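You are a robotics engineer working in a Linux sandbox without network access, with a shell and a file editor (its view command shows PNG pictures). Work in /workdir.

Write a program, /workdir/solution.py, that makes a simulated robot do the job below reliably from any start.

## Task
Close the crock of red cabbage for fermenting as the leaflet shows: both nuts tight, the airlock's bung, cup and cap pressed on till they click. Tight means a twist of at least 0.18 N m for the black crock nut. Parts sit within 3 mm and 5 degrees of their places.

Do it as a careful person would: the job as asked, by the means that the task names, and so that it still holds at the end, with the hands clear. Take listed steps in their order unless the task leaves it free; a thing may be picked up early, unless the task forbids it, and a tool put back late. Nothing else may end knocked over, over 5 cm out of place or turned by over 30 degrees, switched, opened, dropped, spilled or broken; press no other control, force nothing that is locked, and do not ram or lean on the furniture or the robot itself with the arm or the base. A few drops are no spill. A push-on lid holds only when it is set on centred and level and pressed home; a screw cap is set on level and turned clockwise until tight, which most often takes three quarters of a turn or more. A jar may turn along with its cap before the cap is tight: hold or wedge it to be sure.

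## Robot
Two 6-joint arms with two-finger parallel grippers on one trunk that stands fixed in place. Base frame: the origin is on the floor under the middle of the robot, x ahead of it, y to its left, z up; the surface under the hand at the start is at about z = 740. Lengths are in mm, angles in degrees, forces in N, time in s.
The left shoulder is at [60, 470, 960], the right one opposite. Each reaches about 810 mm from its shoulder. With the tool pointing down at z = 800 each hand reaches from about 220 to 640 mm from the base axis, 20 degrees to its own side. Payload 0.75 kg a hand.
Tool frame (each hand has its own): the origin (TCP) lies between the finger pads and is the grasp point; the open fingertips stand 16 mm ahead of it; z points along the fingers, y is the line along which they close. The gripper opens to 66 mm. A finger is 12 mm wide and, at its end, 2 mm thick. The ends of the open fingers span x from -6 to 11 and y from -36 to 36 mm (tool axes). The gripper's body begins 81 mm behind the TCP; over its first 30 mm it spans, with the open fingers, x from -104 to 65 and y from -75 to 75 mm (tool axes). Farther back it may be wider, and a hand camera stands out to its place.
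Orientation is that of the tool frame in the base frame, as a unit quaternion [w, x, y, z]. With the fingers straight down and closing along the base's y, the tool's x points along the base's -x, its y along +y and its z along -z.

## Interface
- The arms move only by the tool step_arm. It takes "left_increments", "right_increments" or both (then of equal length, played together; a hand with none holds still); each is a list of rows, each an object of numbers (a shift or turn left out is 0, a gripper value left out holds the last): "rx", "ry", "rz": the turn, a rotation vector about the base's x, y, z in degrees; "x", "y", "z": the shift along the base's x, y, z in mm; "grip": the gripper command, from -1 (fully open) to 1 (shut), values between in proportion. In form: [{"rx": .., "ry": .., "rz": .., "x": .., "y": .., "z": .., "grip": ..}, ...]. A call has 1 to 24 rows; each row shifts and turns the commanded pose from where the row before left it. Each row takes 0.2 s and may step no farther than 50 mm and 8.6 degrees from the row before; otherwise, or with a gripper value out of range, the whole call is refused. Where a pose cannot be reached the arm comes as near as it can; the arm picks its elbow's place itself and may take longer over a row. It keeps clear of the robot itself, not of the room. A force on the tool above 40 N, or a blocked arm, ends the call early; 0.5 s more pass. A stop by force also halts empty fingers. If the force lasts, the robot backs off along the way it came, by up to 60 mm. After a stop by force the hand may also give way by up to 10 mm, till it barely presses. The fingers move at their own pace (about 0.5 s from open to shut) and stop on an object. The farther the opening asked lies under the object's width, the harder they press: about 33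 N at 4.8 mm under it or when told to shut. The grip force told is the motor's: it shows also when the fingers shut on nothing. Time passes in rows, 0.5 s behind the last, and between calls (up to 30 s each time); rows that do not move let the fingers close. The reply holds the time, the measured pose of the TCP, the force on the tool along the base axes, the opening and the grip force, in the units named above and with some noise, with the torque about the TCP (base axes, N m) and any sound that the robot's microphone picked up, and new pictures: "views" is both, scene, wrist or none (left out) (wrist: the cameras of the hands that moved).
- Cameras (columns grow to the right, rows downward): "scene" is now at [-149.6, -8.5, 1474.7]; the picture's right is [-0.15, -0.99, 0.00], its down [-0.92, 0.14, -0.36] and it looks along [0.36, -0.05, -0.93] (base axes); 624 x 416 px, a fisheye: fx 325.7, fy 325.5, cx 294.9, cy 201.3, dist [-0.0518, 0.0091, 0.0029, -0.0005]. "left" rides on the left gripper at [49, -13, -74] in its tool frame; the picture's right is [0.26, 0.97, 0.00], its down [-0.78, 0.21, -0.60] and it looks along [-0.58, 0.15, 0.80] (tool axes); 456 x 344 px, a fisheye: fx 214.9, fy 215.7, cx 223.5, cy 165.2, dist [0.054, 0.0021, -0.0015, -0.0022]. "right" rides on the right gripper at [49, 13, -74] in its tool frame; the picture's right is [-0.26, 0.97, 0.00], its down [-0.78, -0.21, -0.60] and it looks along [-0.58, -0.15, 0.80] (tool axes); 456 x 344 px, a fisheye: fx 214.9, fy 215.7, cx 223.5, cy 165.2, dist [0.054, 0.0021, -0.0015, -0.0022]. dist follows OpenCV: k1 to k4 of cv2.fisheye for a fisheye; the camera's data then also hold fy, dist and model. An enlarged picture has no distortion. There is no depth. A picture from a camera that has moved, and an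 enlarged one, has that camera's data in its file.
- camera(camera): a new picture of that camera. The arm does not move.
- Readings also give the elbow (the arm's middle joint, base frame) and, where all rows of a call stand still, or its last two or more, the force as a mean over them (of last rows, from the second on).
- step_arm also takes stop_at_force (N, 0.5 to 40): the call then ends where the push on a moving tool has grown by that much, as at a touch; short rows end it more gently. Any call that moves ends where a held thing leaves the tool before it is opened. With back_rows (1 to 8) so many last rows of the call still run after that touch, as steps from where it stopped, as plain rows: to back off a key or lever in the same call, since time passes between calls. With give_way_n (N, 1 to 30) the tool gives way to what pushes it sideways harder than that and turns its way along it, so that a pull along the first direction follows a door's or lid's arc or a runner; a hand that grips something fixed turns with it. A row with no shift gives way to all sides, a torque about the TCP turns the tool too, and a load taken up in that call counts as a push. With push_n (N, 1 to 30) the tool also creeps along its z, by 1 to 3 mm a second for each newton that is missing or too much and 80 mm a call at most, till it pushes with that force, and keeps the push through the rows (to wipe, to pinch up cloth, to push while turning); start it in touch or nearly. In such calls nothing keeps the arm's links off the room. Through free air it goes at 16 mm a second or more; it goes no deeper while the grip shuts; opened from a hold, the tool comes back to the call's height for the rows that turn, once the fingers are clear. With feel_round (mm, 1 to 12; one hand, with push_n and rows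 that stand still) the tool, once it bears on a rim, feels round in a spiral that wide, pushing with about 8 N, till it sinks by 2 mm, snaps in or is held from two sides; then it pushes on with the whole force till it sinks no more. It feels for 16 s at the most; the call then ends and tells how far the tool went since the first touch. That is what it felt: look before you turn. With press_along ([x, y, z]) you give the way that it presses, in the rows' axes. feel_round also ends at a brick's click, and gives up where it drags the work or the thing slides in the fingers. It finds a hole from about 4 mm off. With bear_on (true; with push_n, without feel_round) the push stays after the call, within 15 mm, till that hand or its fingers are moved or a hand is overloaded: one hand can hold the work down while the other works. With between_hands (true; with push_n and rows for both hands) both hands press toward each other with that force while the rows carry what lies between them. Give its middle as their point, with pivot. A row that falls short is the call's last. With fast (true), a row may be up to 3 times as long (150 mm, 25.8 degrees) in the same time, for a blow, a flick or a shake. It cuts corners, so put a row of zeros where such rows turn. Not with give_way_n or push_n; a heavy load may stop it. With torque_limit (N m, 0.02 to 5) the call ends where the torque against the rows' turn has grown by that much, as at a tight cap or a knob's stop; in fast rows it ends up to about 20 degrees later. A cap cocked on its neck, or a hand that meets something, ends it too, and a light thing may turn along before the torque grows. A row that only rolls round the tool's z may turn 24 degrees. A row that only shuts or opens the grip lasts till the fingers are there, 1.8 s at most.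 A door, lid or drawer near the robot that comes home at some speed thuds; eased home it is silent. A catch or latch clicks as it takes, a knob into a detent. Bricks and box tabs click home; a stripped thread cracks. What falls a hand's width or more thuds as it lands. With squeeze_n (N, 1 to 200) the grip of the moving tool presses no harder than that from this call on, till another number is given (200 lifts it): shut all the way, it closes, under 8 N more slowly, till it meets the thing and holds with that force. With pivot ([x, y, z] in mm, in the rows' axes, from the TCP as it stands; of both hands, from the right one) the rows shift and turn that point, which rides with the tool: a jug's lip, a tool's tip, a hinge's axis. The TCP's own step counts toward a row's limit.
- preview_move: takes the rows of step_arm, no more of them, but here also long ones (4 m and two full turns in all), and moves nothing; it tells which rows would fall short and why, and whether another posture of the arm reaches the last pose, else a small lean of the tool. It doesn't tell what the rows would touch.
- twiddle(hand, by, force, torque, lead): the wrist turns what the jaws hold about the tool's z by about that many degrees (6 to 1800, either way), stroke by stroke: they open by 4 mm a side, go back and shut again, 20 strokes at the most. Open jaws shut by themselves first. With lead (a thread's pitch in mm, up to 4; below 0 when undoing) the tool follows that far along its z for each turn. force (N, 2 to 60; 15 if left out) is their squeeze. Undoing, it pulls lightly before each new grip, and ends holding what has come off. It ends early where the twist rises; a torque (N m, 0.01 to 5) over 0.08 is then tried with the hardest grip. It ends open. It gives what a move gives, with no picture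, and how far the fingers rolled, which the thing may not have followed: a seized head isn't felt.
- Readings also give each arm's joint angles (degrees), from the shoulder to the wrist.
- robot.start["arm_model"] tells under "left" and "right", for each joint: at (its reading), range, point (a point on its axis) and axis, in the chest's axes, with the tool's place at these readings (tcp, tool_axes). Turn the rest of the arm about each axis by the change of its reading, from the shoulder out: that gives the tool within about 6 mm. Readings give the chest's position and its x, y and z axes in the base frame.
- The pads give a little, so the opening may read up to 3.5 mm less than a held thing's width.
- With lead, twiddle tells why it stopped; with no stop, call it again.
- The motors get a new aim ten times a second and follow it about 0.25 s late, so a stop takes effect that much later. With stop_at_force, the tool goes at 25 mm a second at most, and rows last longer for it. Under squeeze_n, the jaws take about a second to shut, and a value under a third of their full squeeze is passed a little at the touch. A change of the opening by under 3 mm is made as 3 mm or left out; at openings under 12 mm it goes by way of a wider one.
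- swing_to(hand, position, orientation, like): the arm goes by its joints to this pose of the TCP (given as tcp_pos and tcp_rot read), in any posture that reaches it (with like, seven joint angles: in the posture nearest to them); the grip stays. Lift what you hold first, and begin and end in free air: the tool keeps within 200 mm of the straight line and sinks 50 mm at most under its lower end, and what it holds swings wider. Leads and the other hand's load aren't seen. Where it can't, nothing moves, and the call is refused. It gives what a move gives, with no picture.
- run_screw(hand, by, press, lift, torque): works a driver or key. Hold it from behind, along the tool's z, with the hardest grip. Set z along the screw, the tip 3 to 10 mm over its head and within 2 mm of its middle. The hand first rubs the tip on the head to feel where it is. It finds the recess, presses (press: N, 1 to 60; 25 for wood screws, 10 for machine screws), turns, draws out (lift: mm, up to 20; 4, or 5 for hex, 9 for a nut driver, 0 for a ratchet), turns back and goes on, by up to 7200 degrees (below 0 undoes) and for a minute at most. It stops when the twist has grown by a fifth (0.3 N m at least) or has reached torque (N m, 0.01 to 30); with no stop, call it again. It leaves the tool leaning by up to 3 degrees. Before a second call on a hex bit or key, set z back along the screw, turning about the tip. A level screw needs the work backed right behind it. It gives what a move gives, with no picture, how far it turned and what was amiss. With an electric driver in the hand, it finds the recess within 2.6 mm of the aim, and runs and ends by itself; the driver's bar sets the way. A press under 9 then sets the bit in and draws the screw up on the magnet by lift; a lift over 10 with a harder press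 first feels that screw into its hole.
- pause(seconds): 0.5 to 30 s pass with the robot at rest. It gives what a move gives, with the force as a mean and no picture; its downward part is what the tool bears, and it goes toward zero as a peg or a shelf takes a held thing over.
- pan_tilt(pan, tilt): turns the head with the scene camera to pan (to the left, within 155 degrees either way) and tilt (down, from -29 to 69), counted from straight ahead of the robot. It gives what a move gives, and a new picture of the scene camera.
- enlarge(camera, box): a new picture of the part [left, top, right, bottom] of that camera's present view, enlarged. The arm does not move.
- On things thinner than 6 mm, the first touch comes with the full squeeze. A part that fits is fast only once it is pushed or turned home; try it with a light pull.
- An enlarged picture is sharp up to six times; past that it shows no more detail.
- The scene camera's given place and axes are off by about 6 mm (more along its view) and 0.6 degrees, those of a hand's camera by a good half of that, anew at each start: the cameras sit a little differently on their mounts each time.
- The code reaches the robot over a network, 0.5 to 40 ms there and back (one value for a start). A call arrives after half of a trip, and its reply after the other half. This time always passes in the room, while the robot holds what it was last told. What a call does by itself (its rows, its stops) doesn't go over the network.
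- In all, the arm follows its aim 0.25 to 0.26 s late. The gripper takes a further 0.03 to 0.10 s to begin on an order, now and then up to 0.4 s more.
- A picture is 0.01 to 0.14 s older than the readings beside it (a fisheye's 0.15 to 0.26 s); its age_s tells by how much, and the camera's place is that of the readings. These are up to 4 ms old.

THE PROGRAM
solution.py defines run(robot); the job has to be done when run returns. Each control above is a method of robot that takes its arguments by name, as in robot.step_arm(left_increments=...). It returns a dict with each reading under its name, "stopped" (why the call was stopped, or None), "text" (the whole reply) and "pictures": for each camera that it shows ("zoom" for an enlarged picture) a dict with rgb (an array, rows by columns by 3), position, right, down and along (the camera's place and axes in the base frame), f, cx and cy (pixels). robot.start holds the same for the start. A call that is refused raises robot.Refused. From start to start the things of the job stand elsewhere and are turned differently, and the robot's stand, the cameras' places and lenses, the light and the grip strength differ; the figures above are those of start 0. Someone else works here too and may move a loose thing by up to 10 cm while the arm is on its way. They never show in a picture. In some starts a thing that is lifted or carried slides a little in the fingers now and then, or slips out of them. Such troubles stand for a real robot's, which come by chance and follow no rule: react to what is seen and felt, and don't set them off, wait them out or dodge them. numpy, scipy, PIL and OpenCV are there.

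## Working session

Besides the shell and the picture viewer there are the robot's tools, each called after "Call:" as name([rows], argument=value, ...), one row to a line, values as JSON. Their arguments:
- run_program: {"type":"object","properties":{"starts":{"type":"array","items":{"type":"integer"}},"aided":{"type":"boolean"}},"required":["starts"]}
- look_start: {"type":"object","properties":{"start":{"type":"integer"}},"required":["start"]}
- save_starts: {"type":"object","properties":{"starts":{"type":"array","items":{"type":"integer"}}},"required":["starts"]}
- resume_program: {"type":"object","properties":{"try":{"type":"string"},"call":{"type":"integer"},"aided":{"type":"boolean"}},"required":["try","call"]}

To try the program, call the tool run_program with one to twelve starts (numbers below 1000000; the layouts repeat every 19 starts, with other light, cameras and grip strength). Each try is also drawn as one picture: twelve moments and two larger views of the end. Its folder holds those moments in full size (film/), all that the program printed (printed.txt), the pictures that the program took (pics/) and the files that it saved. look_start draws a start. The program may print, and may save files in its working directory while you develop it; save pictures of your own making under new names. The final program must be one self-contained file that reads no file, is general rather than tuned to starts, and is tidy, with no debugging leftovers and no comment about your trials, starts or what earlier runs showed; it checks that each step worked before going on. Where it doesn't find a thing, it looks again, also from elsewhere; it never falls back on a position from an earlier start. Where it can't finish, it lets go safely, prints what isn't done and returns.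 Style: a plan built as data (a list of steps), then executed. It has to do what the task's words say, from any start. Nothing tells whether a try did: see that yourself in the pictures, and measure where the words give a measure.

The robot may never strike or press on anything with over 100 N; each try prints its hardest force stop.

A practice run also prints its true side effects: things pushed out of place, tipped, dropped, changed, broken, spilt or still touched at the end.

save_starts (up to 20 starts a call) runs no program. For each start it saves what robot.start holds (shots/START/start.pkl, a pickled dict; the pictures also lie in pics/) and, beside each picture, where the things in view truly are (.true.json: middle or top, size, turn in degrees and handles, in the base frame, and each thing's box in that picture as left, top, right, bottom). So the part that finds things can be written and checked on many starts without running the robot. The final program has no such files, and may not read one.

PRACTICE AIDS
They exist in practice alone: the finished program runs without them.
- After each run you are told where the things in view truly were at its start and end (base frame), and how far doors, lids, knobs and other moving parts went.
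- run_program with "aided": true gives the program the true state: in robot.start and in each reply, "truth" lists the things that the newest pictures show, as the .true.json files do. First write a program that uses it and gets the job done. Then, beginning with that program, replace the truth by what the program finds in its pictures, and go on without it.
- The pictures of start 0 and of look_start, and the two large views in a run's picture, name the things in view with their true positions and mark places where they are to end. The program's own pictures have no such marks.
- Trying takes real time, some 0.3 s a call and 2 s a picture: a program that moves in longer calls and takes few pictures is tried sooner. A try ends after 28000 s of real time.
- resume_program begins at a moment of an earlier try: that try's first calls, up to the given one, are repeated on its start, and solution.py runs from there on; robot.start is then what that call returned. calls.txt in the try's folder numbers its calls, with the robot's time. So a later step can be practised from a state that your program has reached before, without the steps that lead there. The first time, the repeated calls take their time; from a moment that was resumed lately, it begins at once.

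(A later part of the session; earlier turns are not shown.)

```bash
cd /workdir && ls && wc -l parts/*.py && cat parts/a_geom.py parts/b_shapes.py
```

```text
build.py
cmdlog.py
dev.py
lg.py
mont.py
moved.py
off.py
old
parts
pics
py
runs
shots
solution.py
src
start0
steps.py
sub.py
t1.py
t2.py
t3.py
t4.py
tmp
  152 parts/a_geom.py
  209 parts/b_shapes.py
  182 parts/c_vision.py
  177 parts/d_belief.py
  213 parts/e_sight.py
  266 parts/f_arm.py
  100 parts/g_choose.py
  111 parts/g_wind.py
  312 parts/h_work.py
   15 parts/z_run.py
 1737 total
"""Closes the crock of red cabbage as its leaflet shows.

Known shapes are fitted to the edges in the pictures. One Kalman filter holds where the things are and how far
the arms and cameras truly lie from their readings. Lengths are in mm, angles in degrees, forces in N.
"""
import re
from collections import namedtuple
from functools import partial
from itertools import product

import cv2
import numpy as np
from numpy.linalg import inv, norm
from scipy.interpolate import interp1d
from scipy.spatial import ConvexHull
from scipy.spatial.transform import Rotation

TABLE = 740.0
SIDES = {'left': 1, 'right': -1}


class Trouble(Exception):
    """A step went wrong in a way that another try may mend."""


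# ---------------------------------------------------------------- Poses (4 x 4 matrices)

def unit(v):
    return v / np.maximum(norm(v, axis=-1, keepdims=True), 1e-12)


def pose(R=np.eye(3), p=(0, 0, 0)):
    T = np.eye(4)
    T[:3, :3], T[:3, 3] = R, p
    return T


def shift(x=0., y=0., z=0.):
    return pose(p=(x, y, z))


def turn(axis, angle):
    c, s = np.cos(np.radians(angle)), np.sin(np.radians(angle))
    i, j = {'x': (1, 2), 'y': (2, 0), 'z': (0, 1)}[axis]
    T = np.eye(4)
    T[i, i], T[i, j], T[j, i], T[j, j] = c, -s, s, c
    return T


def carry(T, X):
    return np.asarray(X, float) @ T[:3, :3].T + T[:3, 3]


def nudge(d):
    """The motion with shift d[:3] and rotation vector d[3:]."""
    return pose(cv2.Rodrigues(np.radians(d[3:6]))[0], d[:3])


def difference(A, B):
    """Shift and rotation vector from A to B, in the base's axes."""
    return np.r_[B[:3, 3] - A[:3, 3], Rotation.from_matrix(B[:3, :3] @ A[:3, :3].T).as_rotvec(degrees=True)]


def displaced(A, d):
    return pose(nudge(d)[:3, :3] @ A[:3, :3], A[:3, 3] + d[:3])


def between(A, B, share):
    return displaced(A, difference(A, B) * share)


def passed_on(T):
    """Maps a nudge of a frame to the nudge of another frame that rides on it at T."""
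    back = T[:3, :3].T
    return np.block([[back, back @ np.radians(np.cross(np.eye(3), T[:3, 3]).T)], [np.zeros((3, 3)), back]])


def angle(a, b):
    return np.degrees(np.arccos(np.clip(unit(np.asarray(a, float)) @ unit(np.asarray(b, float)), -1, 1)))


def heading(v):
    return np.degrees(np.arctan2(v[1], v[0]))


def pointing(azimuth, lean):
    """The tool pointing down, then leant so that its fingers point toward the azimuth."""
    return turn('z', azimuth) @ turn('y', 180 - lean)


# ---------------------------------------------------------------- The arm's six joints

LINKS = (('z', (0, 0, 0), 0), ('y', (0, 0, 0), 0), ('y', (59.55, 0, 300), -90),
         ('x', (300, 0, 0), 0), ('y', (0, 0, 0), 0), ('x', (0, 0, 0), 0))
FLANGE = shift(x=200) @ turn('y', 90)
MASSES = ((1, 0.79, (42, 0, 210)), (2, 0.32, (105, 0, 0)), (3, 0.41, (-50, 0, 0)), (4, 0.12, (47, 0, 0)),
          (5, 0.68, (108, 0, 22)))


def shoulder(side):
    return np.array([60., 470 * SIDES[side], 960])


def links(side, q):
    frames = [shift(*shoulder(side))]
    for (axis, offset, zero), value in zip(LINKS, q):
        frames.append(frames[-1] @ shift(*offset) @ turn(axis, value + zero))
    return frames[1:]


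def forward(side, q):
    return links(side, q)[-1] @ FLANGE


def rates(frames, point):
    """How a point of the hand shifts and turns for a degree of each joint (6 x 6, base axes)."""
    axes = np.array([T[:3, 'xyz'.index(link[0])] for T, link in zip(frames, LINKS)])
    return np.c_[np.radians(np.cross(axes, point - np.array([T[:3, 3] for T in frames]))), axes].T


def weight_torques(frames, load):
    torques = np.zeros(6)
    for last, mass, centre in MASSES + ((5, load, (205, 0, 0)),):
        torques[:last + 1] -= 0.562 * mass * rates(frames, carry(frames[last], centre))[2, :last + 1]
    return torques


def joints(side, T):
    """The joint angles for one tool pose or many, elbow up; an elbow of 11.2 is stretched out."""
    R, upper, crook = T[..., :3, :3], np.hypot(59.55, 300), np.arctan2(59.55, 300)
    w = T[..., :3, 3] - 200 * R[..., 2] - shoulder(side)
    waist, far = np.arctan2(w[..., 1], w[..., 0]), np.clip(norm(w, axis=-1), 10, upper + 300 - 1e-6)
    rise = np.arcsin(w[..., 2] / norm(w, axis=-1)) + np.arccos((upper ** 2 + far ** 2 - 300 ** 2) / (2 * upper * far))
    lift = np.pi / 2 - crook - rise
    elbow = np.pi + crook - np.arccos((upper ** 2 + 300 ** 2 - far ** 2) / (600 * upper))
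    forearm = Rotation.from_euler('ZY', np.stack([waist, lift + elbow - np.pi / 2], -1)).as_matrix()
    M = forearm.swapaxes(-1, -2) @ R @ FLANGE[:3, :3].T
    return np.degrees(np.stack([waist, lift, elbow, np.arctan2(M[..., 1, 0], -M[..., 2, 0]),
                                np.arccos(np.clip(M[..., 0, 0], -1, 1)), np.arctan2(M[..., 0, 1], M[..., 0, 2])], -1))


LOWEST = np.array([-100, -70, 27, -125, 14, -160])
HIGHEST = np.array([100, 66, 160, 125, 118, 160])
EASY = np.array([20, 15, 25, 50, 20, 50])


def strain(q):
    """0 for an easy posture, growing toward the joints' limits, infinite past them."""
    room = np.minimum(q - LOWEST, HIGHEST - q) / EASY
    return np.where(room.min(-1) < 0, np.inf, (np.maximum(1 - room, 0) ** 2).sum(-1))


# ---------------------------------------------------------------- Shapes

# Materials: their colours and speckle, and how they stand out from the table in their features.
ANY, WHITE, BLACK, RED, BLUE, WOOD, BRINE, STONE = range(8)
COLOURS = np.array([[85, 105, 65, 0], [225, 212, 185, 0], [32, 30, 28, 0], [190, 50, 22, 0], [45, 95, 150, 0],
                    [195, 145, 75, 0], [80, 52, 32, 0], [110, 100, 85, 1]])
ON_GREEN = np.array([[0, 0, 0, 0], [1.2, 0, 2, 0], [-1.3, 0, 0, 0], [0, 2.5, 0, 0], [0, -1.8, 2.2, 0],
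                     [0.25, 4, -1.5, 0], [0, 4, 0, 0], [0, 3, 3, 0.3]])


def circle(count, phase=0.):
    a = np.linspace(0, 2 * np.pi, count, endpoint=False) + phase
    return np.c_[np.cos(a), np.sin(a), 0 * a]


def along(a, b, step):
    return np.linspace(a, b, int(np.ceil(norm(b - a) / step)) + 1)


class Lathe:
    """A turned body. The profile (r, z) runs outward, up and inward again; creases are corners seen face on."""

    def __init__(self, profile, look=ANY, creases=(), at=(0, 0), solid=True, drawn=True):
        self.v, self.at = np.array(profile, float), np.array([*at, 0.])
        self.look, self.creases, self.solid, self.drawn = look, creases, solid, drawn
        self.d = np.diff(self.v, axis=0)
        self.n = unit(self.d)[:, ::-1] * [1, -1]

    def points(self, step):
        rings = np.concatenate([along(a, b, step)[1:] for a, b in zip(self.v, self.v[1:]) if norm(b - a) > 1.2])
        return np.concatenate([circle(int(6.3 * r / step) + 4, z) * r + [0, 0, z] for r, z in rings]) + self.at

    def edges(self, eye, step):
        """Yields the points, tangents, normals and looks of the edges that face the eye."""
        eye = eye - self.at
        for i in range(1, len(self.v) - 1):
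            (r, z), n0, n1 = self.v[i], self.n[i - 1], self.n[i]
            out = circle(int(np.clip(6.3 * r / step, 20, 200)), i)
            X, T = out * r + [0, 0, z], out[:, [1, 0, 2]] * [-1, 1, 0]
            N0, N1 = out * n0[0] + [0, 0, n0[1]], out * n1[0] + [0, 0, n1[1]]
            seen0, seen1 = (N0 * (eye - X)).sum(1) > 0, (N1 * (eye - X)).sum(1) > 0
            if n0[0] * n1[1] - n0[1] * n1[0] > 0:
                k = seen0 != seen1
                yield X[k] + self.at, T[k], (N0 + N1)[k], self.look
            if i in self.creases:
                k = seen0 & seen1
                yield X[k] + self.at, T[k], (N0 + N1)[k], ANY
        for (r, z), d, n in zip(self.v, self.d, self.n):
            if n[0] < 0.7 or d[1] < 2.5:
                continue
            grazing = (r - n[1] * (eye[2] - z) / n[0]) / max(np.hypot(*eye[:2]), 1e-6)
            if abs(grazing) < 0.98:
                count = max(1, int(d[1] / step))
                t = (np.arange(count)[:, None] + 0.5) / count
                for a in np.arctan2(eye[1], eye[0]) + np.arccos(grazing) * np.array([1, -1]):
                    out = np.array([np.cos(a), np.sin(a), 0])
                    T = out * d[0] + [0, 0, d[1]]
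                    yield (out * r + [0, 0, z] + t * T + self.at, unit(T) + 0 * t,
                           out * n[0] + [0, 0, n[1]] + 0 * t, self.look)

    def hides(self, X, eye):
        hit = np.zeros(len(X), bool)
        if not self.solid:
            return hit
        D, far, X = unit(eye - X), norm(eye - X, axis=1)[:, None], X - self.at
        dd, xd, xx = [(a[:, :2] * b[:, :2]).sum(1)[:, None] for a, b in ((D, D), (X, D), (X, X))]
        rise = np.where(self.d[:, 1] == 0, 1e-4, self.d[:, 1])
        r0, r1 = self.v[:-1, 0] + self.d[:, 0] / rise * (X[:, 2:] - self.v[:-1, 1]), self.d[:, 0] / rise * D[:, 2:]
        a, b, c = dd - r1 * r1 + 1e-12, xd - r0 * r1, xx - r0 * r0
        square = b * b - a * c
        for sign in (1, -1):
            t = (-b + sign * np.sqrt(np.maximum(square, 0))) / a
            share = (X[:, 2:] + t * D[:, 2:] - self.v[:-1, 1]) / rise
            hit |= ((square > 0) & (t > 0.5) & (t < far) & (share > 0) & (share < 1)).any(1)
        return hit


class Block:
    """A convex body, given by its corners. Its edges count only beyond a radius."""
    solid = True

    def __init__(self, corners, look=BLACK, beyond=np.inf):
        self.v, self.look, self.beyond, self.drawn = np.array(corners, float), look, beyond, beyond < np.inf
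        hull = ConvexHull(self.v)
        self.planes = np.unique(hull.equations.round(6), axis=0)
        self.faces, self.sides = hull.simplices, []
        for f, near in enumerate(hull.neighbors):
            for g in near[near > f]:
                n0, n1 = hull.equations[f, :3], hull.equations[g, :3]
                if n0 @ n1 < 0.99999:
                    i, j = set(hull.simplices[f]) & set(hull.simplices[g])
                    self.sides.append((self.v[i], self.v[j], n0, n1))

    def points(self, step):
        X = np.concatenate([along(p, q, step / 2) for a, b, c in self.v[self.faces]
                            for p, q in np.linspace([a, a], [b, c], int(2 * np.ptp(self.v, axis=0).max() / step) + 2)])
        return np.r_[self.v, X[np.unique((X / step).round(), axis=0, return_index=True)[1]]]

    def distance(self, X):
        return (X @ self.planes[:, :3].T + self.planes[:, 3]).max(-1)

    def edges(self, eye, step):
        for a, b, n0, n1 in self.sides:
            count = int(norm(b - a) / step)
            if count and (n0 @ (eye - a) > 0) != (n1 @ (eye - a) > 0):
                X = a + (np.arange(count)[:, None] + 0.5) / count * (b - a)
                X = X[norm(X[:, :2], axis=1) >= self.beyond]
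                yield X, unit(b - a) + 0 * X, n0 + n1 + 0 * X, self.look

    def hides(self, X, eye):
        gap, rate = X @ self.planes[:, :3].T + self.planes[:, 3], unit(eye - X) @ self.planes[:, :3].T
        t = -gap / np.where(np.abs(rate) < 1e-9, 1e-9, rate)
        enter, leave = np.where(rate < 0, t, 0).max(1), np.where(rate >= 0, t, 1e9).min(1)
        return (leave > enter + 0.05) & (leave > 0.5) & (enter < norm(eye - X, axis=1))


class Placed:
    """A body at the pose T."""

    def __init__(self, body, T):
        self.body, self.T, self.back, self.look, self.drawn = body, T, inv(T), body.look, body.drawn

    def edges(self, eye, step):
        for X, tangents, normals, look in self.body.edges(carry(self.back, eye), step):
            yield carry(self.T, X), tangents @ self.back[:3, :3], normals @ self.back[:3, :3], look

    def hides(self, X, eye):
        return self.body.hides(carry(self.back, X), carry(self.back, eye))


def box(x, y, z, look=BLACK, beyond=np.inf):
    return Block(list(product(x, y, z)), look, beyond)


def ring(inner, outer, height, chamfer):
    return [(inner, 0), (outer - chamfer, 0), (outer, chamfer), (outer, height - chamfer),
            (outer - chamfer, height), (inner, height), (inner, 0), (inner + 0.1, 0)]


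def fingers(width):
    """Both fingers at this opening, in the tool's frame: tip, shank and foot of each."""
    def section(z, sign):
        t = (16 - z) / 61
        return list(product((-1.85 - 21.8 * t, 8.1 + 11.9 * t),
                            sign * (width / 2 + np.array([6 * t, 1.7 + 27.3 * t])), [z]))
    return [body for sign in (1, -1) for body in (
        Block(section(16, sign) + section(-16, sign), beyond=0), Block(section(-15, sign) + section(-47, sign)),
        box((-24, 30), sign * (width / 2 + np.array([5, 30])), (-84, -46)))]


HAND_BODY = [box((-26, 32), (-76, 76), (-114, -81)), box((-105, -55), (-23, 23), (-140, -90)),
             box((-60, 25), (-25, 25), (-145, -110)), box((30, 63), (-25, 25), (-92, -62)),
             box((-24, 24), (-30, 30), (-230, -140))]
FOREARM = box((0, 300), (-32, 32), (-28, 28))
ROBOT_DECK = box((-300, 180), (-640, 640), (TABLE, 836))

# mark: a telling patch: its colour against the table's, its inner and outer radius, and its height.
# period: the turn that changes nothing (0: any). rests, props: its tilts when lying free, and when held up by something.
# A grip has a width, a depth between the fingertips, heights to choose from, and a distance from the axis.
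Grip = namedtuple('Grip', 'width depth heights offset give', defaults=(0, 6))
Kind = namedtuple('Kind', 'shape mark grip mass period rests props', defaults=(None, 0.01, 0, (0,), ()))
STUD = 95.2
KINDS = {
    'leaflet': Kind(
        [Block([(x, y + t, z) for x, (y, z), t in product((-210, 210), ((-97, 76), (51, 333.5)), (0, 1))], WHITE, 0),
         box((-186, 186), (-106, 60), (0, 68), WOOD)],
        ((0.75, 0.17, 0.17), 0, 170, 200), period=360),
    'crock': Kind(
        [Lathe([(0, 0), (70, 0), (73, 3), (73, 92.5)], BRINE, drawn=False),
         Lathe([(61.05, 90), (61.05, 50), (0, 50)], BRINE, drawn=False),
         Lathe([(72, 92.5), (77.9, 92.5), (78.1, 92.8), (78.1, 100.5), (77.9, 100.7), (64.7, 100.7), (64.7, 106.2),
                (64.2, 106.7), (61.1, 106.7), (61.05, 106.6), (61.05, 90), (61.05, 89)], WHITE, (10,)),
         *[box((s * 68, s * 106), (-8.5, 8.5), (76.8, 87.5), ANY, 79) for s in (1, -1)],
         *[Lathe([(3, 87.5), (3, 131.2), (1.8, 132.7), (0, 132.7)], ANY, at=(s * STUD, 0)) for s in (1, -1)]],
        ((0.54, 0.21, 0.05), 61, 78, 102), period=180),
    'lid': Kind(
        [Lathe([(12.2, 0), (76.55, 0), (78, 1.45), (78, 9.55), (76.55, 11), (22.9, 11)], WOOD),
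         Lathe([(22.9, 11), (22.9, 27.25), (22.15, 28), (12.2, 28), (12.2, 0)], WOOD, (3,)),
         *[box((s * 70, s * 110), (-13.9, 13.9), (0, 10), WOOD, 79) for s in (1, -1)],
         *[Lathe([(6, 10.05), (3.9, 10.05), (3.9, 0)], ANY, (1,), (s * STUD, 0), False) for s in (1, -1)]],
        ((0.2, 0.37, -0.2), 0, 78, 10), Grip(46, 7, (21,)), 0.15, 180),
    'press': Kind(
        [Lathe(ring(0, 58, 5.07, 0.5)[:6], WHITE), Lathe([(8.9, 5.07), (8.9, 40), (6.9, 42), (0, 42)], WHITE)],
        ((0.58, 0.17, 0.16), 0, 58, 5), Grip(18, 8, (28, 34)), 0.06),
    'gasket': Kind([Lathe(ring(67, 76.9, 8.6, 0.5), RED)], ((-0.25, 0.9, -0.54), 66, 78, 6), Grip(10, 3, (7,), 72), 0.04),
    'weight': Kind([Lathe(ring(10.7, 27, 24, 1.8)[:7], STONE)], ((0.08, 0.18, 0.17), 0, 30, 16), Grip(54, 8, (14,)), 0.12,
                   rests=(0, 90)),
    'cap': Kind([Lathe([(0, 0), (23, 0), (23, 19), (21, 21), (0, 21)], RED)], ((-0.43, 1.47, 0), 0, 25, 14),
                Grip(46, 7, (13,)), rests=(0, 90)),
    'bung': Kind(
        [Lathe([(5.3, 0), (10.05, 0), (10.4, 0.35), (10.4, 13.1), (16.6, 13.1), (17, 13.5), (17, 23.6), (16.6, 24),
                (5.3, 24), (5.3, 0)], BLUE, (8,))],
        ((-0.09, -0.42, 0.64), 0, 18, 18), Grip(34, 4, (21.5,), give=12), rests=(0, 64, 180)),
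    'nut': Kind(
        [Lathe([(3.4, 0), (7.8, 0), (7.8, 5.9), (13.7, 5.9), (14.7, 6.9), (14.7, 17), (13.7, 18), (3.4, 18),
                (3.4, 0)], BLACK, (7,))],
        ((-0.8, 0.21, 0.19), 0, 16, 13), Grip(29.5, 6, (12,)), rests=(0, 90, 180)),
    'float': Kind([Lathe([(0, 0), (11, 0), (11, 35.5), (8.5, 38), (0, 38)], WHITE, (3,))], ((0.52, 0.16, 0.16), 0, 15, 20),
                  Grip(22, 4, (34,)), rests=(0, 90)),
    'cup': Kind(
        [Lathe([(0, 0), (3.4, 0), (4.9, 1.3), (4.9, 16), (19, 16), (19, 49), (22, 49), (22, 52), (19, 52), (19, 59.1),
                (18.2, 60), (16.8, 60), (16.8, 20), (0, 20)], WHITE), Lathe([(5, 20), (5, 62), (0, 62)], drawn=False)],
        ((0.5, 0.11, 0.2), 0, 25, 28), Grip(38, 7, (38, 28)), rests=(85, 180), props=(0, 98)),
    'holder': Kind([box((-24, 24), (-24, 24), (0, 21), WOOD, 0),
                    Lathe([(8, 21.05), (5.8, 21.05), (5.8, 5)], ANY, (1,), solid=False)],
                   ((0.2, 0.37, -0.2), 0, 28, 14), period=90),
}
```

```bash
cd /workdir && cat parts/c_vision.py parts/d_belief.py
```

```text
# ---------------------------------------------------------------- Fitting shapes to pictures

def features(pixels):
    """Log brightness, red - green, blue - green, and speckle."""
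    red, green, blue, speckle = np.moveaxis(pixels, -1, 0)
    total = red + green + blue + 30
    return np.stack([np.log(total), (red - green) / total, (blue - green) / total, speckle], -1)


def speckle_of(rgb):
    corners = cv2.cornerMinEigenVal(np.log(cv2.GaussianBlur(rgb, (0, 0), 1).sum(-1) + 30), 7)
    speckle = np.clip((np.sqrt(np.abs(corners)) - 0.012) / 0.028, 0, 1)
    return cv2.GaussianBlur(cv2.erode(cv2.dilate(speckle, np.ones((5, 5))), np.ones((9, 9))), (0, 0), 1)


def contrasts():
    """The weights for a change of features that tell each material from each other one behind it."""
    gap = features(COLOURS)[:, None] - features(COLOURS)
    weights = gap / np.square([0.7, 0.06, 0.06, 0.4])
    weights /= (weights * gap).sum(-1, keepdims=True) + 1e-9
    weights[:, ANY], weights[ANY] = ON_GREEN, 0
    return weights


CONTRAST = contrasts()


def strength(change, contrast):
    """How much a change of features, from outside to inside, looks like the edge. With no contrast, any does."""
    signed = np.maximum((change * contrast[:, None]).sum(-1), 0)
    return np.where(contrast.any(1)[:, None], signed, norm(change * [0.9, 2.5, 2.5, 0], axis=-1))


def camera_pose(data):
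    axes = np.array([data['right'], data['down'], data['along']]).T
    return pose(Rotation.from_matrix(axes).as_matrix(), data['position'])


def fisheye_pixel(lens, X):
    off = np.arctan2(norm(X[:, :2], axis=1), X[:, 2])[:, None]
    bent = off * (1 + lens['dist'][0] * off ** 2 + lens['dist'][1] * off ** 4)
    return unit(X[:, :2]) * bent * lens['f'] + [lens['cx'], lens['cy']]


def sample(image, uv):
    uv = np.clip(uv, -9, 9999).astype(np.float32)
    return cv2.remap(image, uv[..., 0], uv[..., 1], cv2.INTER_LINEAR, borderMode=cv2.BORDER_REPLICATE)


class Picture:
    """An enlarged picture; T is the camera's pose as the robot tells it."""

    def __init__(self, data):
        self.rgb, self.T = np.asarray(data['rgb'], np.float32), camera_pose(data)
        self.f, self.c = data['f'], np.array([data['cx'], data['cy']]) - 0.5
        self.pixels = np.dstack([self.rgb, speckle_of(self.rgb)])
        self.size, self.slopes = np.array(self.rgb.shape[1::-1]), {}

    def slope(self, blur):
        if blur not in self.slopes:
            F = cv2.GaussianBlur(features(cv2.GaussianBlur(self.pixels, (0, 0), 0.8)), (0, 0), blur)
            self.slopes[blur] = [2.5 * blur * np.gradient(F, axis=k) for k in (1, 0)]
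        return self.slopes[blur]

    def pixel(self, X):
        return X[..., :2] / np.maximum(X[..., 2:], 1e-3) * self.f + self.c

    def shows(self, uv):
        return ((uv > 3) & (uv < self.size - 4)).all(-1)


class Outline:
    """The edge points of a shape that a picture should show; `where` is the shape's pose in the camera."""

    def __init__(self, pic, shape, where, others):
        eye = inv(where)[:3, 3]
        step = np.clip(7 * norm(eye) / pic.f, 0.8, 12)
        found = [e for body in shape if body.drawn for e in body.edges(eye, step)]
        X, T, N = [np.concatenate([e[i] for e in found] + [np.zeros((0, 3))]) for i in range(3)]
        look = np.concatenate([np.full(len(e[0]), e[3]) for e in found] + [np.zeros(0, int)])
        out = unit(np.cross(T, eye - X))
        out *= np.sign((out * N).sum(1, keepdims=True) + 1e-9)
        P = carry(where, X)
        keep = (P[:, 2] > 15) & pic.shows(pic.pixel(P))
        for body in shape:
            keep[keep] = ~body.hides((X + 0.12 * out)[keep], eye)
        for other, at in others:
            back = inv(at)
            for body in other:
                keep[keep] = ~body.hides(carry(back @ where, (X + 0.3 * out)[keep]), back[:3, 3])
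        beyond = (X + 0.7 * out + 300 * unit(X + 0.7 * out - eye))[keep]
        behind = np.full(len(beyond), ANY)
        for other, at in [*others, (shape, where)]:
            back = inv(at)
            for body in other:
                behind[body.hides(carry(back @ where, beyond), back[:3, 3])] = body.look
        self.pic, self.X, self.uv, self.look = pic, X[keep], pic.pixel(P[keep]), look[keep]
        self.contrast = CONTRAST[self.look, behind]
        self.worth = np.where(self.contrast.any(1), 1, np.where(self.look == ANY, 0.25, 0.1))
        self.t = unit(pic.pixel(carry(where, (X + 0.05 * T)[keep])) - self.uv)
        self.n = self.t[:, ::-1] * [1, -1]
        self.n *= np.sign(((pic.pixel(carry(where, (X + 0.05 * out)[keep])) - self.uv) * self.n).sum(1, keepdims=True))

    def moved(self, where):
        """How far each point moves across its edge (pixels) when the shape stands at `where`."""
        return ((self.pic.pixel(carry(where, self.X)) - self.uv) * self.n).sum(1)

    def rates(self, where):
        return np.array([self.moved(where @ nudge(d)) - self.moved(where) for d in np.eye(6) * 0.01]).T / 0.01

    def score(self, where, nudges, blur):
        """For each of many nudges, how well the edge points would lie on edges."""
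        k = np.linspace(0, len(self.X) - 1, min(110, len(self.X))).astype(int)
        R = where[:3, :3] @ Rotation.from_rotvec(nudges[:, 3:], degrees=True).as_matrix()
        uv = self.pic.pixel(self.X[k] @ R.swapaxes(1, 2) + carry(where, nudges[:, :3])[:, None]).swapaxes(0, 1)
        gx, gy = [sample(g, uv) for g in self.pic.slope(blur)]
        power = strength(-gx * self.n[k, :1, None] - gy * self.n[k, 1:, None], self.contrast[k])
        return np.average(np.where(self.pic.shows(uv), power / (power + 0.3), 0.15), 0, self.worth[k])

    def search(self, reach):
        """Finds, across each edge point, up to three likely edges within `reach` pixels."""
        s = np.arange(-reach - 3, reach + 4)
        line = self.uv[:, None] + s[:, None] * self.n[:, None]
        pixels = sum(sample(self.pic.pixels, line + k * self.t[:, None]) for k in (-2, -0.7, 0.7, 2)) / 4
        F, rgb = features(pixels), pixels[..., :3]
        power = strength(F[:, :-4] + F[:, 1:-3] - F[:, 3:-1] - F[:, 4:], self.contrast) / 2
        sharp = norm(rgb[:, :-4] + 2 * rgb[:, 1:-3] - 2 * rgb[:, 3:-1] - rgb[:, 4:], axis=-1)
        sharp = np.where((self.look == STONE)[:, None], 400 * power, sharp)
        a, b, c = sharp[:, :-2], sharp[:, 1:-1], sharp[:, 2:]
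        power = np.where((b > a) & (b >= c) & (b > 12), power[:, 1:-1], 0)
        best = np.argsort(-power, 1)[:, :3]
        rows = np.arange(len(best))[:, None]
        self.offset = (s[3:-3] + (a - c) / np.minimum(2 * (a - 2 * b + c), -1e-6))[rows, best]
        self.trust = np.clip((power[rows, best] - 0.04) / 0.2, 0, 1)

    def match(self, where, slack):
        """The misses (pixels) to the likeliest edges, and their weights."""
        miss = self.offset - self.moved(where)[:, None]
        weight = self.trust / (1 + (miss / slack / np.where(self.look == STONE, 2, 1)[:, None]) ** 2) ** 2
        rows, best = np.arange(len(miss)), weight.argmax(1)
        return miss[rows, best], weight[rows, best]


Fit = namedtuple('Fit', 'quality nudge info outline')
NO_FIT = Fit(0., np.zeros(6), np.zeros((6, 6)), None)
FEWEST_POINTS = 14


def rough_fit(outline, where, S):
    """A random search, ever finer, for the nudge within the covariance S that puts the outline on edges."""
    A = outline.rates(where)
    spread = np.sqrt(((A @ S) * A).sum(1).max())
    size = np.ptp(outline.uv, axis=0).max()
    draw, root = np.random.default_rng(0), np.linalg.cholesky(S)
    seeds, scale, count = np.zeros((1, 6)), 1.3, int(np.clip(spread ** 2 * 8, 300, 3000))
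    while spread * scale > 2:
        blur = float(np.clip(np.round(min(spread * scale / 3, size / 12)), 1.5, 7))
        tried = np.r_[seeds, np.repeat(seeds, count, 0) + draw.normal(size=(len(seeds) * count, 6)) * scale]
        score = outline.score(where, tried @ root.T, blur) - 0.002 * (tried ** 2).sum(1)
        seeds, scale, count = tried[np.argsort(-score)[:8]], scale * 0.4, 45
    return root @ seeds[0]


def fit_shape(pic, shape, where, S, others=()):
    """Fits a shape whose pose in the camera is `where`, with covariance S. The quality runs from 0 to 1."""
    outline = Outline(pic, shape, where, others)
    if len(outline.X) < FEWEST_POINTS:
        return NO_FIT
    y, prior = rough_fit(outline, where, S), inv(S)
    for reach, slacks in ((9, (5, 3.5, 2.5)), (5, (2.5, 1.8, 1.5, 1.5))):
        outline = Outline(pic, shape, where @ nudge(y), others)
        if len(outline.X) < FEWEST_POINTS:
            return NO_FIT
        outline.search(reach)
        A = outline.rates(where @ nudge(y))
        for slack in slacks:
            miss, weight = outline.match(where @ nudge(y), slack)
            info = A.T @ (A * weight[:, None])
            y = y + np.linalg.solve(info + prior, A.T @ (weight * miss) - prior @ y)
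    return Fit(weight @ outline.worth / (outline.worth.sum() + 3), y, info, outline)


# ---------------------------------------------------------------- What is believed, and how surely

class Belief:
    """The joint covariance of all frames' errors. Each frame takes up its own corrections."""

    def __init__(self):
        self.P, self.frames = np.zeros((0, 0)), []

    def enter(self, frame, sigma):
        frame.belief, frame.index = self, len(self.P) + np.arange(len(sigma))
        self.P = np.pad(self.P, (0, len(sigma)))
        self.P[frame.index, frame.index] = np.square(sigma)
        self.frames.append(frame)

    def fade(self, index, kept, added):
        self.P[index] *= kept
        self.P[:, index] *= kept
        self.P[np.ix_(index, index)] += added

    def correct(self, H, S, y, info):
        """Takes in that H x, of covariance S, is best put at y, given news of the weight `info`."""
        cross = self.P @ H.T
        step = cross @ np.linalg.solve(S, y)
        self.P -= cross @ info @ np.linalg.solve(np.eye(6) + S @ info, cross.T)
        self.P = (self.P + self.P.T) / 2
        for frame in self.frames:
            frame.absorb(step[frame.index])


class Frame:
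    """A pose on a parent frame, or in the room."""

    def __init__(self, belief, local, sigma, parent=None):
        self.local, self.parent = local, parent
        belief.enter(self, sigma)

    @property
    def T(self):
        return self.local if self.parent is None else self.parent.T @ self.local

    def absorb(self, step):
        self.local = self.local @ nudge(step)

    def jacobian(self):
        J = np.zeros((6, len(self.belief.P)))
        J[:, self.index] = np.eye(6)
        return J if self.parent is None else J + passed_on(self.local) @ self.parent.jacobian()

    def seen_from(self, other):
        """This frame's pose in the other, and how that hangs on the errors."""
        if other is None:
            return self.T, self.jacobian()
        local = inv(other.T) @ self.T
        return local, self.jacobian() - passed_on(local) @ other.jacobian()

    def attach(self, parent):
        self.local, J = self.seen_from(parent)
        self.parent, P = parent, self.belief.P
        P[self.index] = J @ P
        P[:, self.index] = P @ J.T

    def spin(self, yaw):
        """Turns the frame about its own z axis, along with its errors."""
        self.local, P = self.local @ turn('z', yaw), self.belief.P
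        P[self.index] = passed_on(turn('z', yaw)) @ P[self.index]
        P[:, self.index] = P[:, self.index] @ passed_on(turn('z', yaw)).T

    def doubt(self, sigma):
        """The covariance, in this frame's axes, of shifts and turns with these spreads about the base's axes."""
        R = np.kron(np.eye(2), self.T[:3, :3])
        return R.T @ np.diag(np.square(sigma)) @ R

    def loosen(self, sigma):
        self.belief.fade(self.index, 1, self.doubt(sigma))

    def put(self, local, sigma, parent=None):
        self.local, self.parent = local, parent
        self.belief.fade(self.index, 0, self.doubt(sigma))


class HandFrame:
    """Where a hand truly is, given its readings."""
    SPREAD = np.r_[1, 1, 1, 3, 3, 4,                # the joints' offsets
                   0, 0.2, 0.3, 1, 1, 0,            # their sag, for each N m
                   [0.004] * 6,                     # the scale of their readings
                   1.5, 1.5, 1.5, 0.2, 0.2, 0.2,    # the place of the shoulder
                   0.8, 0.8, 0.8, 0.2, 0.2, 0.2]    # a rest that changes along the way
    MIDDLE = np.array([0, 30, 70, 0, 60, 0])

    def __init__(self, belief, side, read):
        self.side, self.read, self.load, self.errors = side, read, 0., np.zeros(30)
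        belief.enter(self, self.SPREAD)
        self.absorb(0)

    def chain(self, read):
        q = joints(self.side, read)
        terms = np.array([np.ones(6), weight_torques(links(self.side, q), self.load), q - self.MIDDLE])
        at = shift(*shoulder(self.side))
        base = at @ nudge(self.errors[18:24]) @ inv(at)
        return [base @ T for T in links(self.side, q + (terms * self.errors[:18].reshape(3, 6)).sum(0))], terms

    def true(self, read):
        return self.chain(read)[0][-1] @ FLANGE @ nudge(self.errors[24:])

    def reading_for(self, T):
        read = T @ inv(self.T) @ self.read
        for _ in range(3):
            read = read @ inv(self.true(read)) @ T
        return read

    def absorb(self, step):
        self.errors = self.errors + step
        self.T = self.true(self.read)

    def take_reading(self, read):
        d = difference(self.read, read)
        kept = np.exp(-(norm(d[:3]) + 3 * norm(d[3:])) / 200)
        self.belief.fade(self.index[24:], kept, np.diag((1 - kept ** 2) * self.SPREAD[24:] ** 2))
        self.read = read
        self.absorb(np.r_[np.zeros(24), (kept - 1) * self.errors[24:]])

    def jacobian(self):
        frames, terms = self.chain(self.read)
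        by_joint = np.kron(np.eye(2), self.T[:3, :3].T) @ rates(frames, self.T[:3, 3])
        J = np.zeros((6, len(self.belief.P)))
        J[:, self.index] = np.hstack([by_joint * t for t in terms]
                                     + [passed_on(shift(*-shoulder(self.side)) @ self.T), np.eye(6)])
        return J


class Thing(Frame):
    def __init__(self, belief, name, kind):
        super().__init__(belief, np.eye(4), np.zeros(6))
        self.name, self.kind, self.known = name, kind, False
        step = np.clip(max(np.abs(body.v).max() for body in kind.shape) / 16, 4, 20)
        self.cloud = np.concatenate([body.points(step) for body in kind.shape if body.solid])
        self.middle = np.array([0, 0, self.cloud[:, 2].max() / 2])
        self.radius = norm(self.cloud - self.middle, axis=1).max()
        self.lying = next((tilt for tilt in kind.rests if tilt % 180), 0)

    @property
    def root(self):
        """The lowest thing of the stack that it is part of."""
        return self.parent.root if isinstance(self.parent, Thing) else self

    @property
    def stack(self):
        """The thing and all that lies on it, from the bottom up."""
        riders = [frame for frame in self.belief.frames if isinstance(frame, Thing) and frame.parent is self]
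        return sorted([self] + [thing for rider in riders for thing in rider.stack], key=lambda thing: thing.T[2, 3])

    def shape(self, whole):
        """Its bodies, and for the whole stack those of the things on it."""
        return self.kind.shape + [Placed(body, inv(self.T) @ thing.T) for thing in self.stack
                                  if whole and thing is not self for body in thing.kind.shape]

    @property
    def mark(self):
        """The mark of the topmost thing of its stack that covers it."""
        top = [thing for thing in self.stack if thing.kind.mark[2] >= self.kind.mark[2]][-1]
        return (*top.kind.mark[:3], top.kind.mark[3] + top.T[2, 3] - self.T[2, 3])

    @property
    def centre(self):
        return carry(self.T, self.middle)

    @property
    def tilt(self):
        return angle(self.T[:3, 2], (0, 0, 1))

    def resting(self, xy, tilt=0, yaw=0):
        """Its pose on the table, with its middle over xy."""
        T = turn('z', yaw) @ turn('y', tilt) @ shift(*-self.middle)
        low = min(carry(T, self.cloud)[:, 2].min(), carry(T, [0, 0, 0])[2])
        return shift(*xy[:2], TABLE - low) @ T
```

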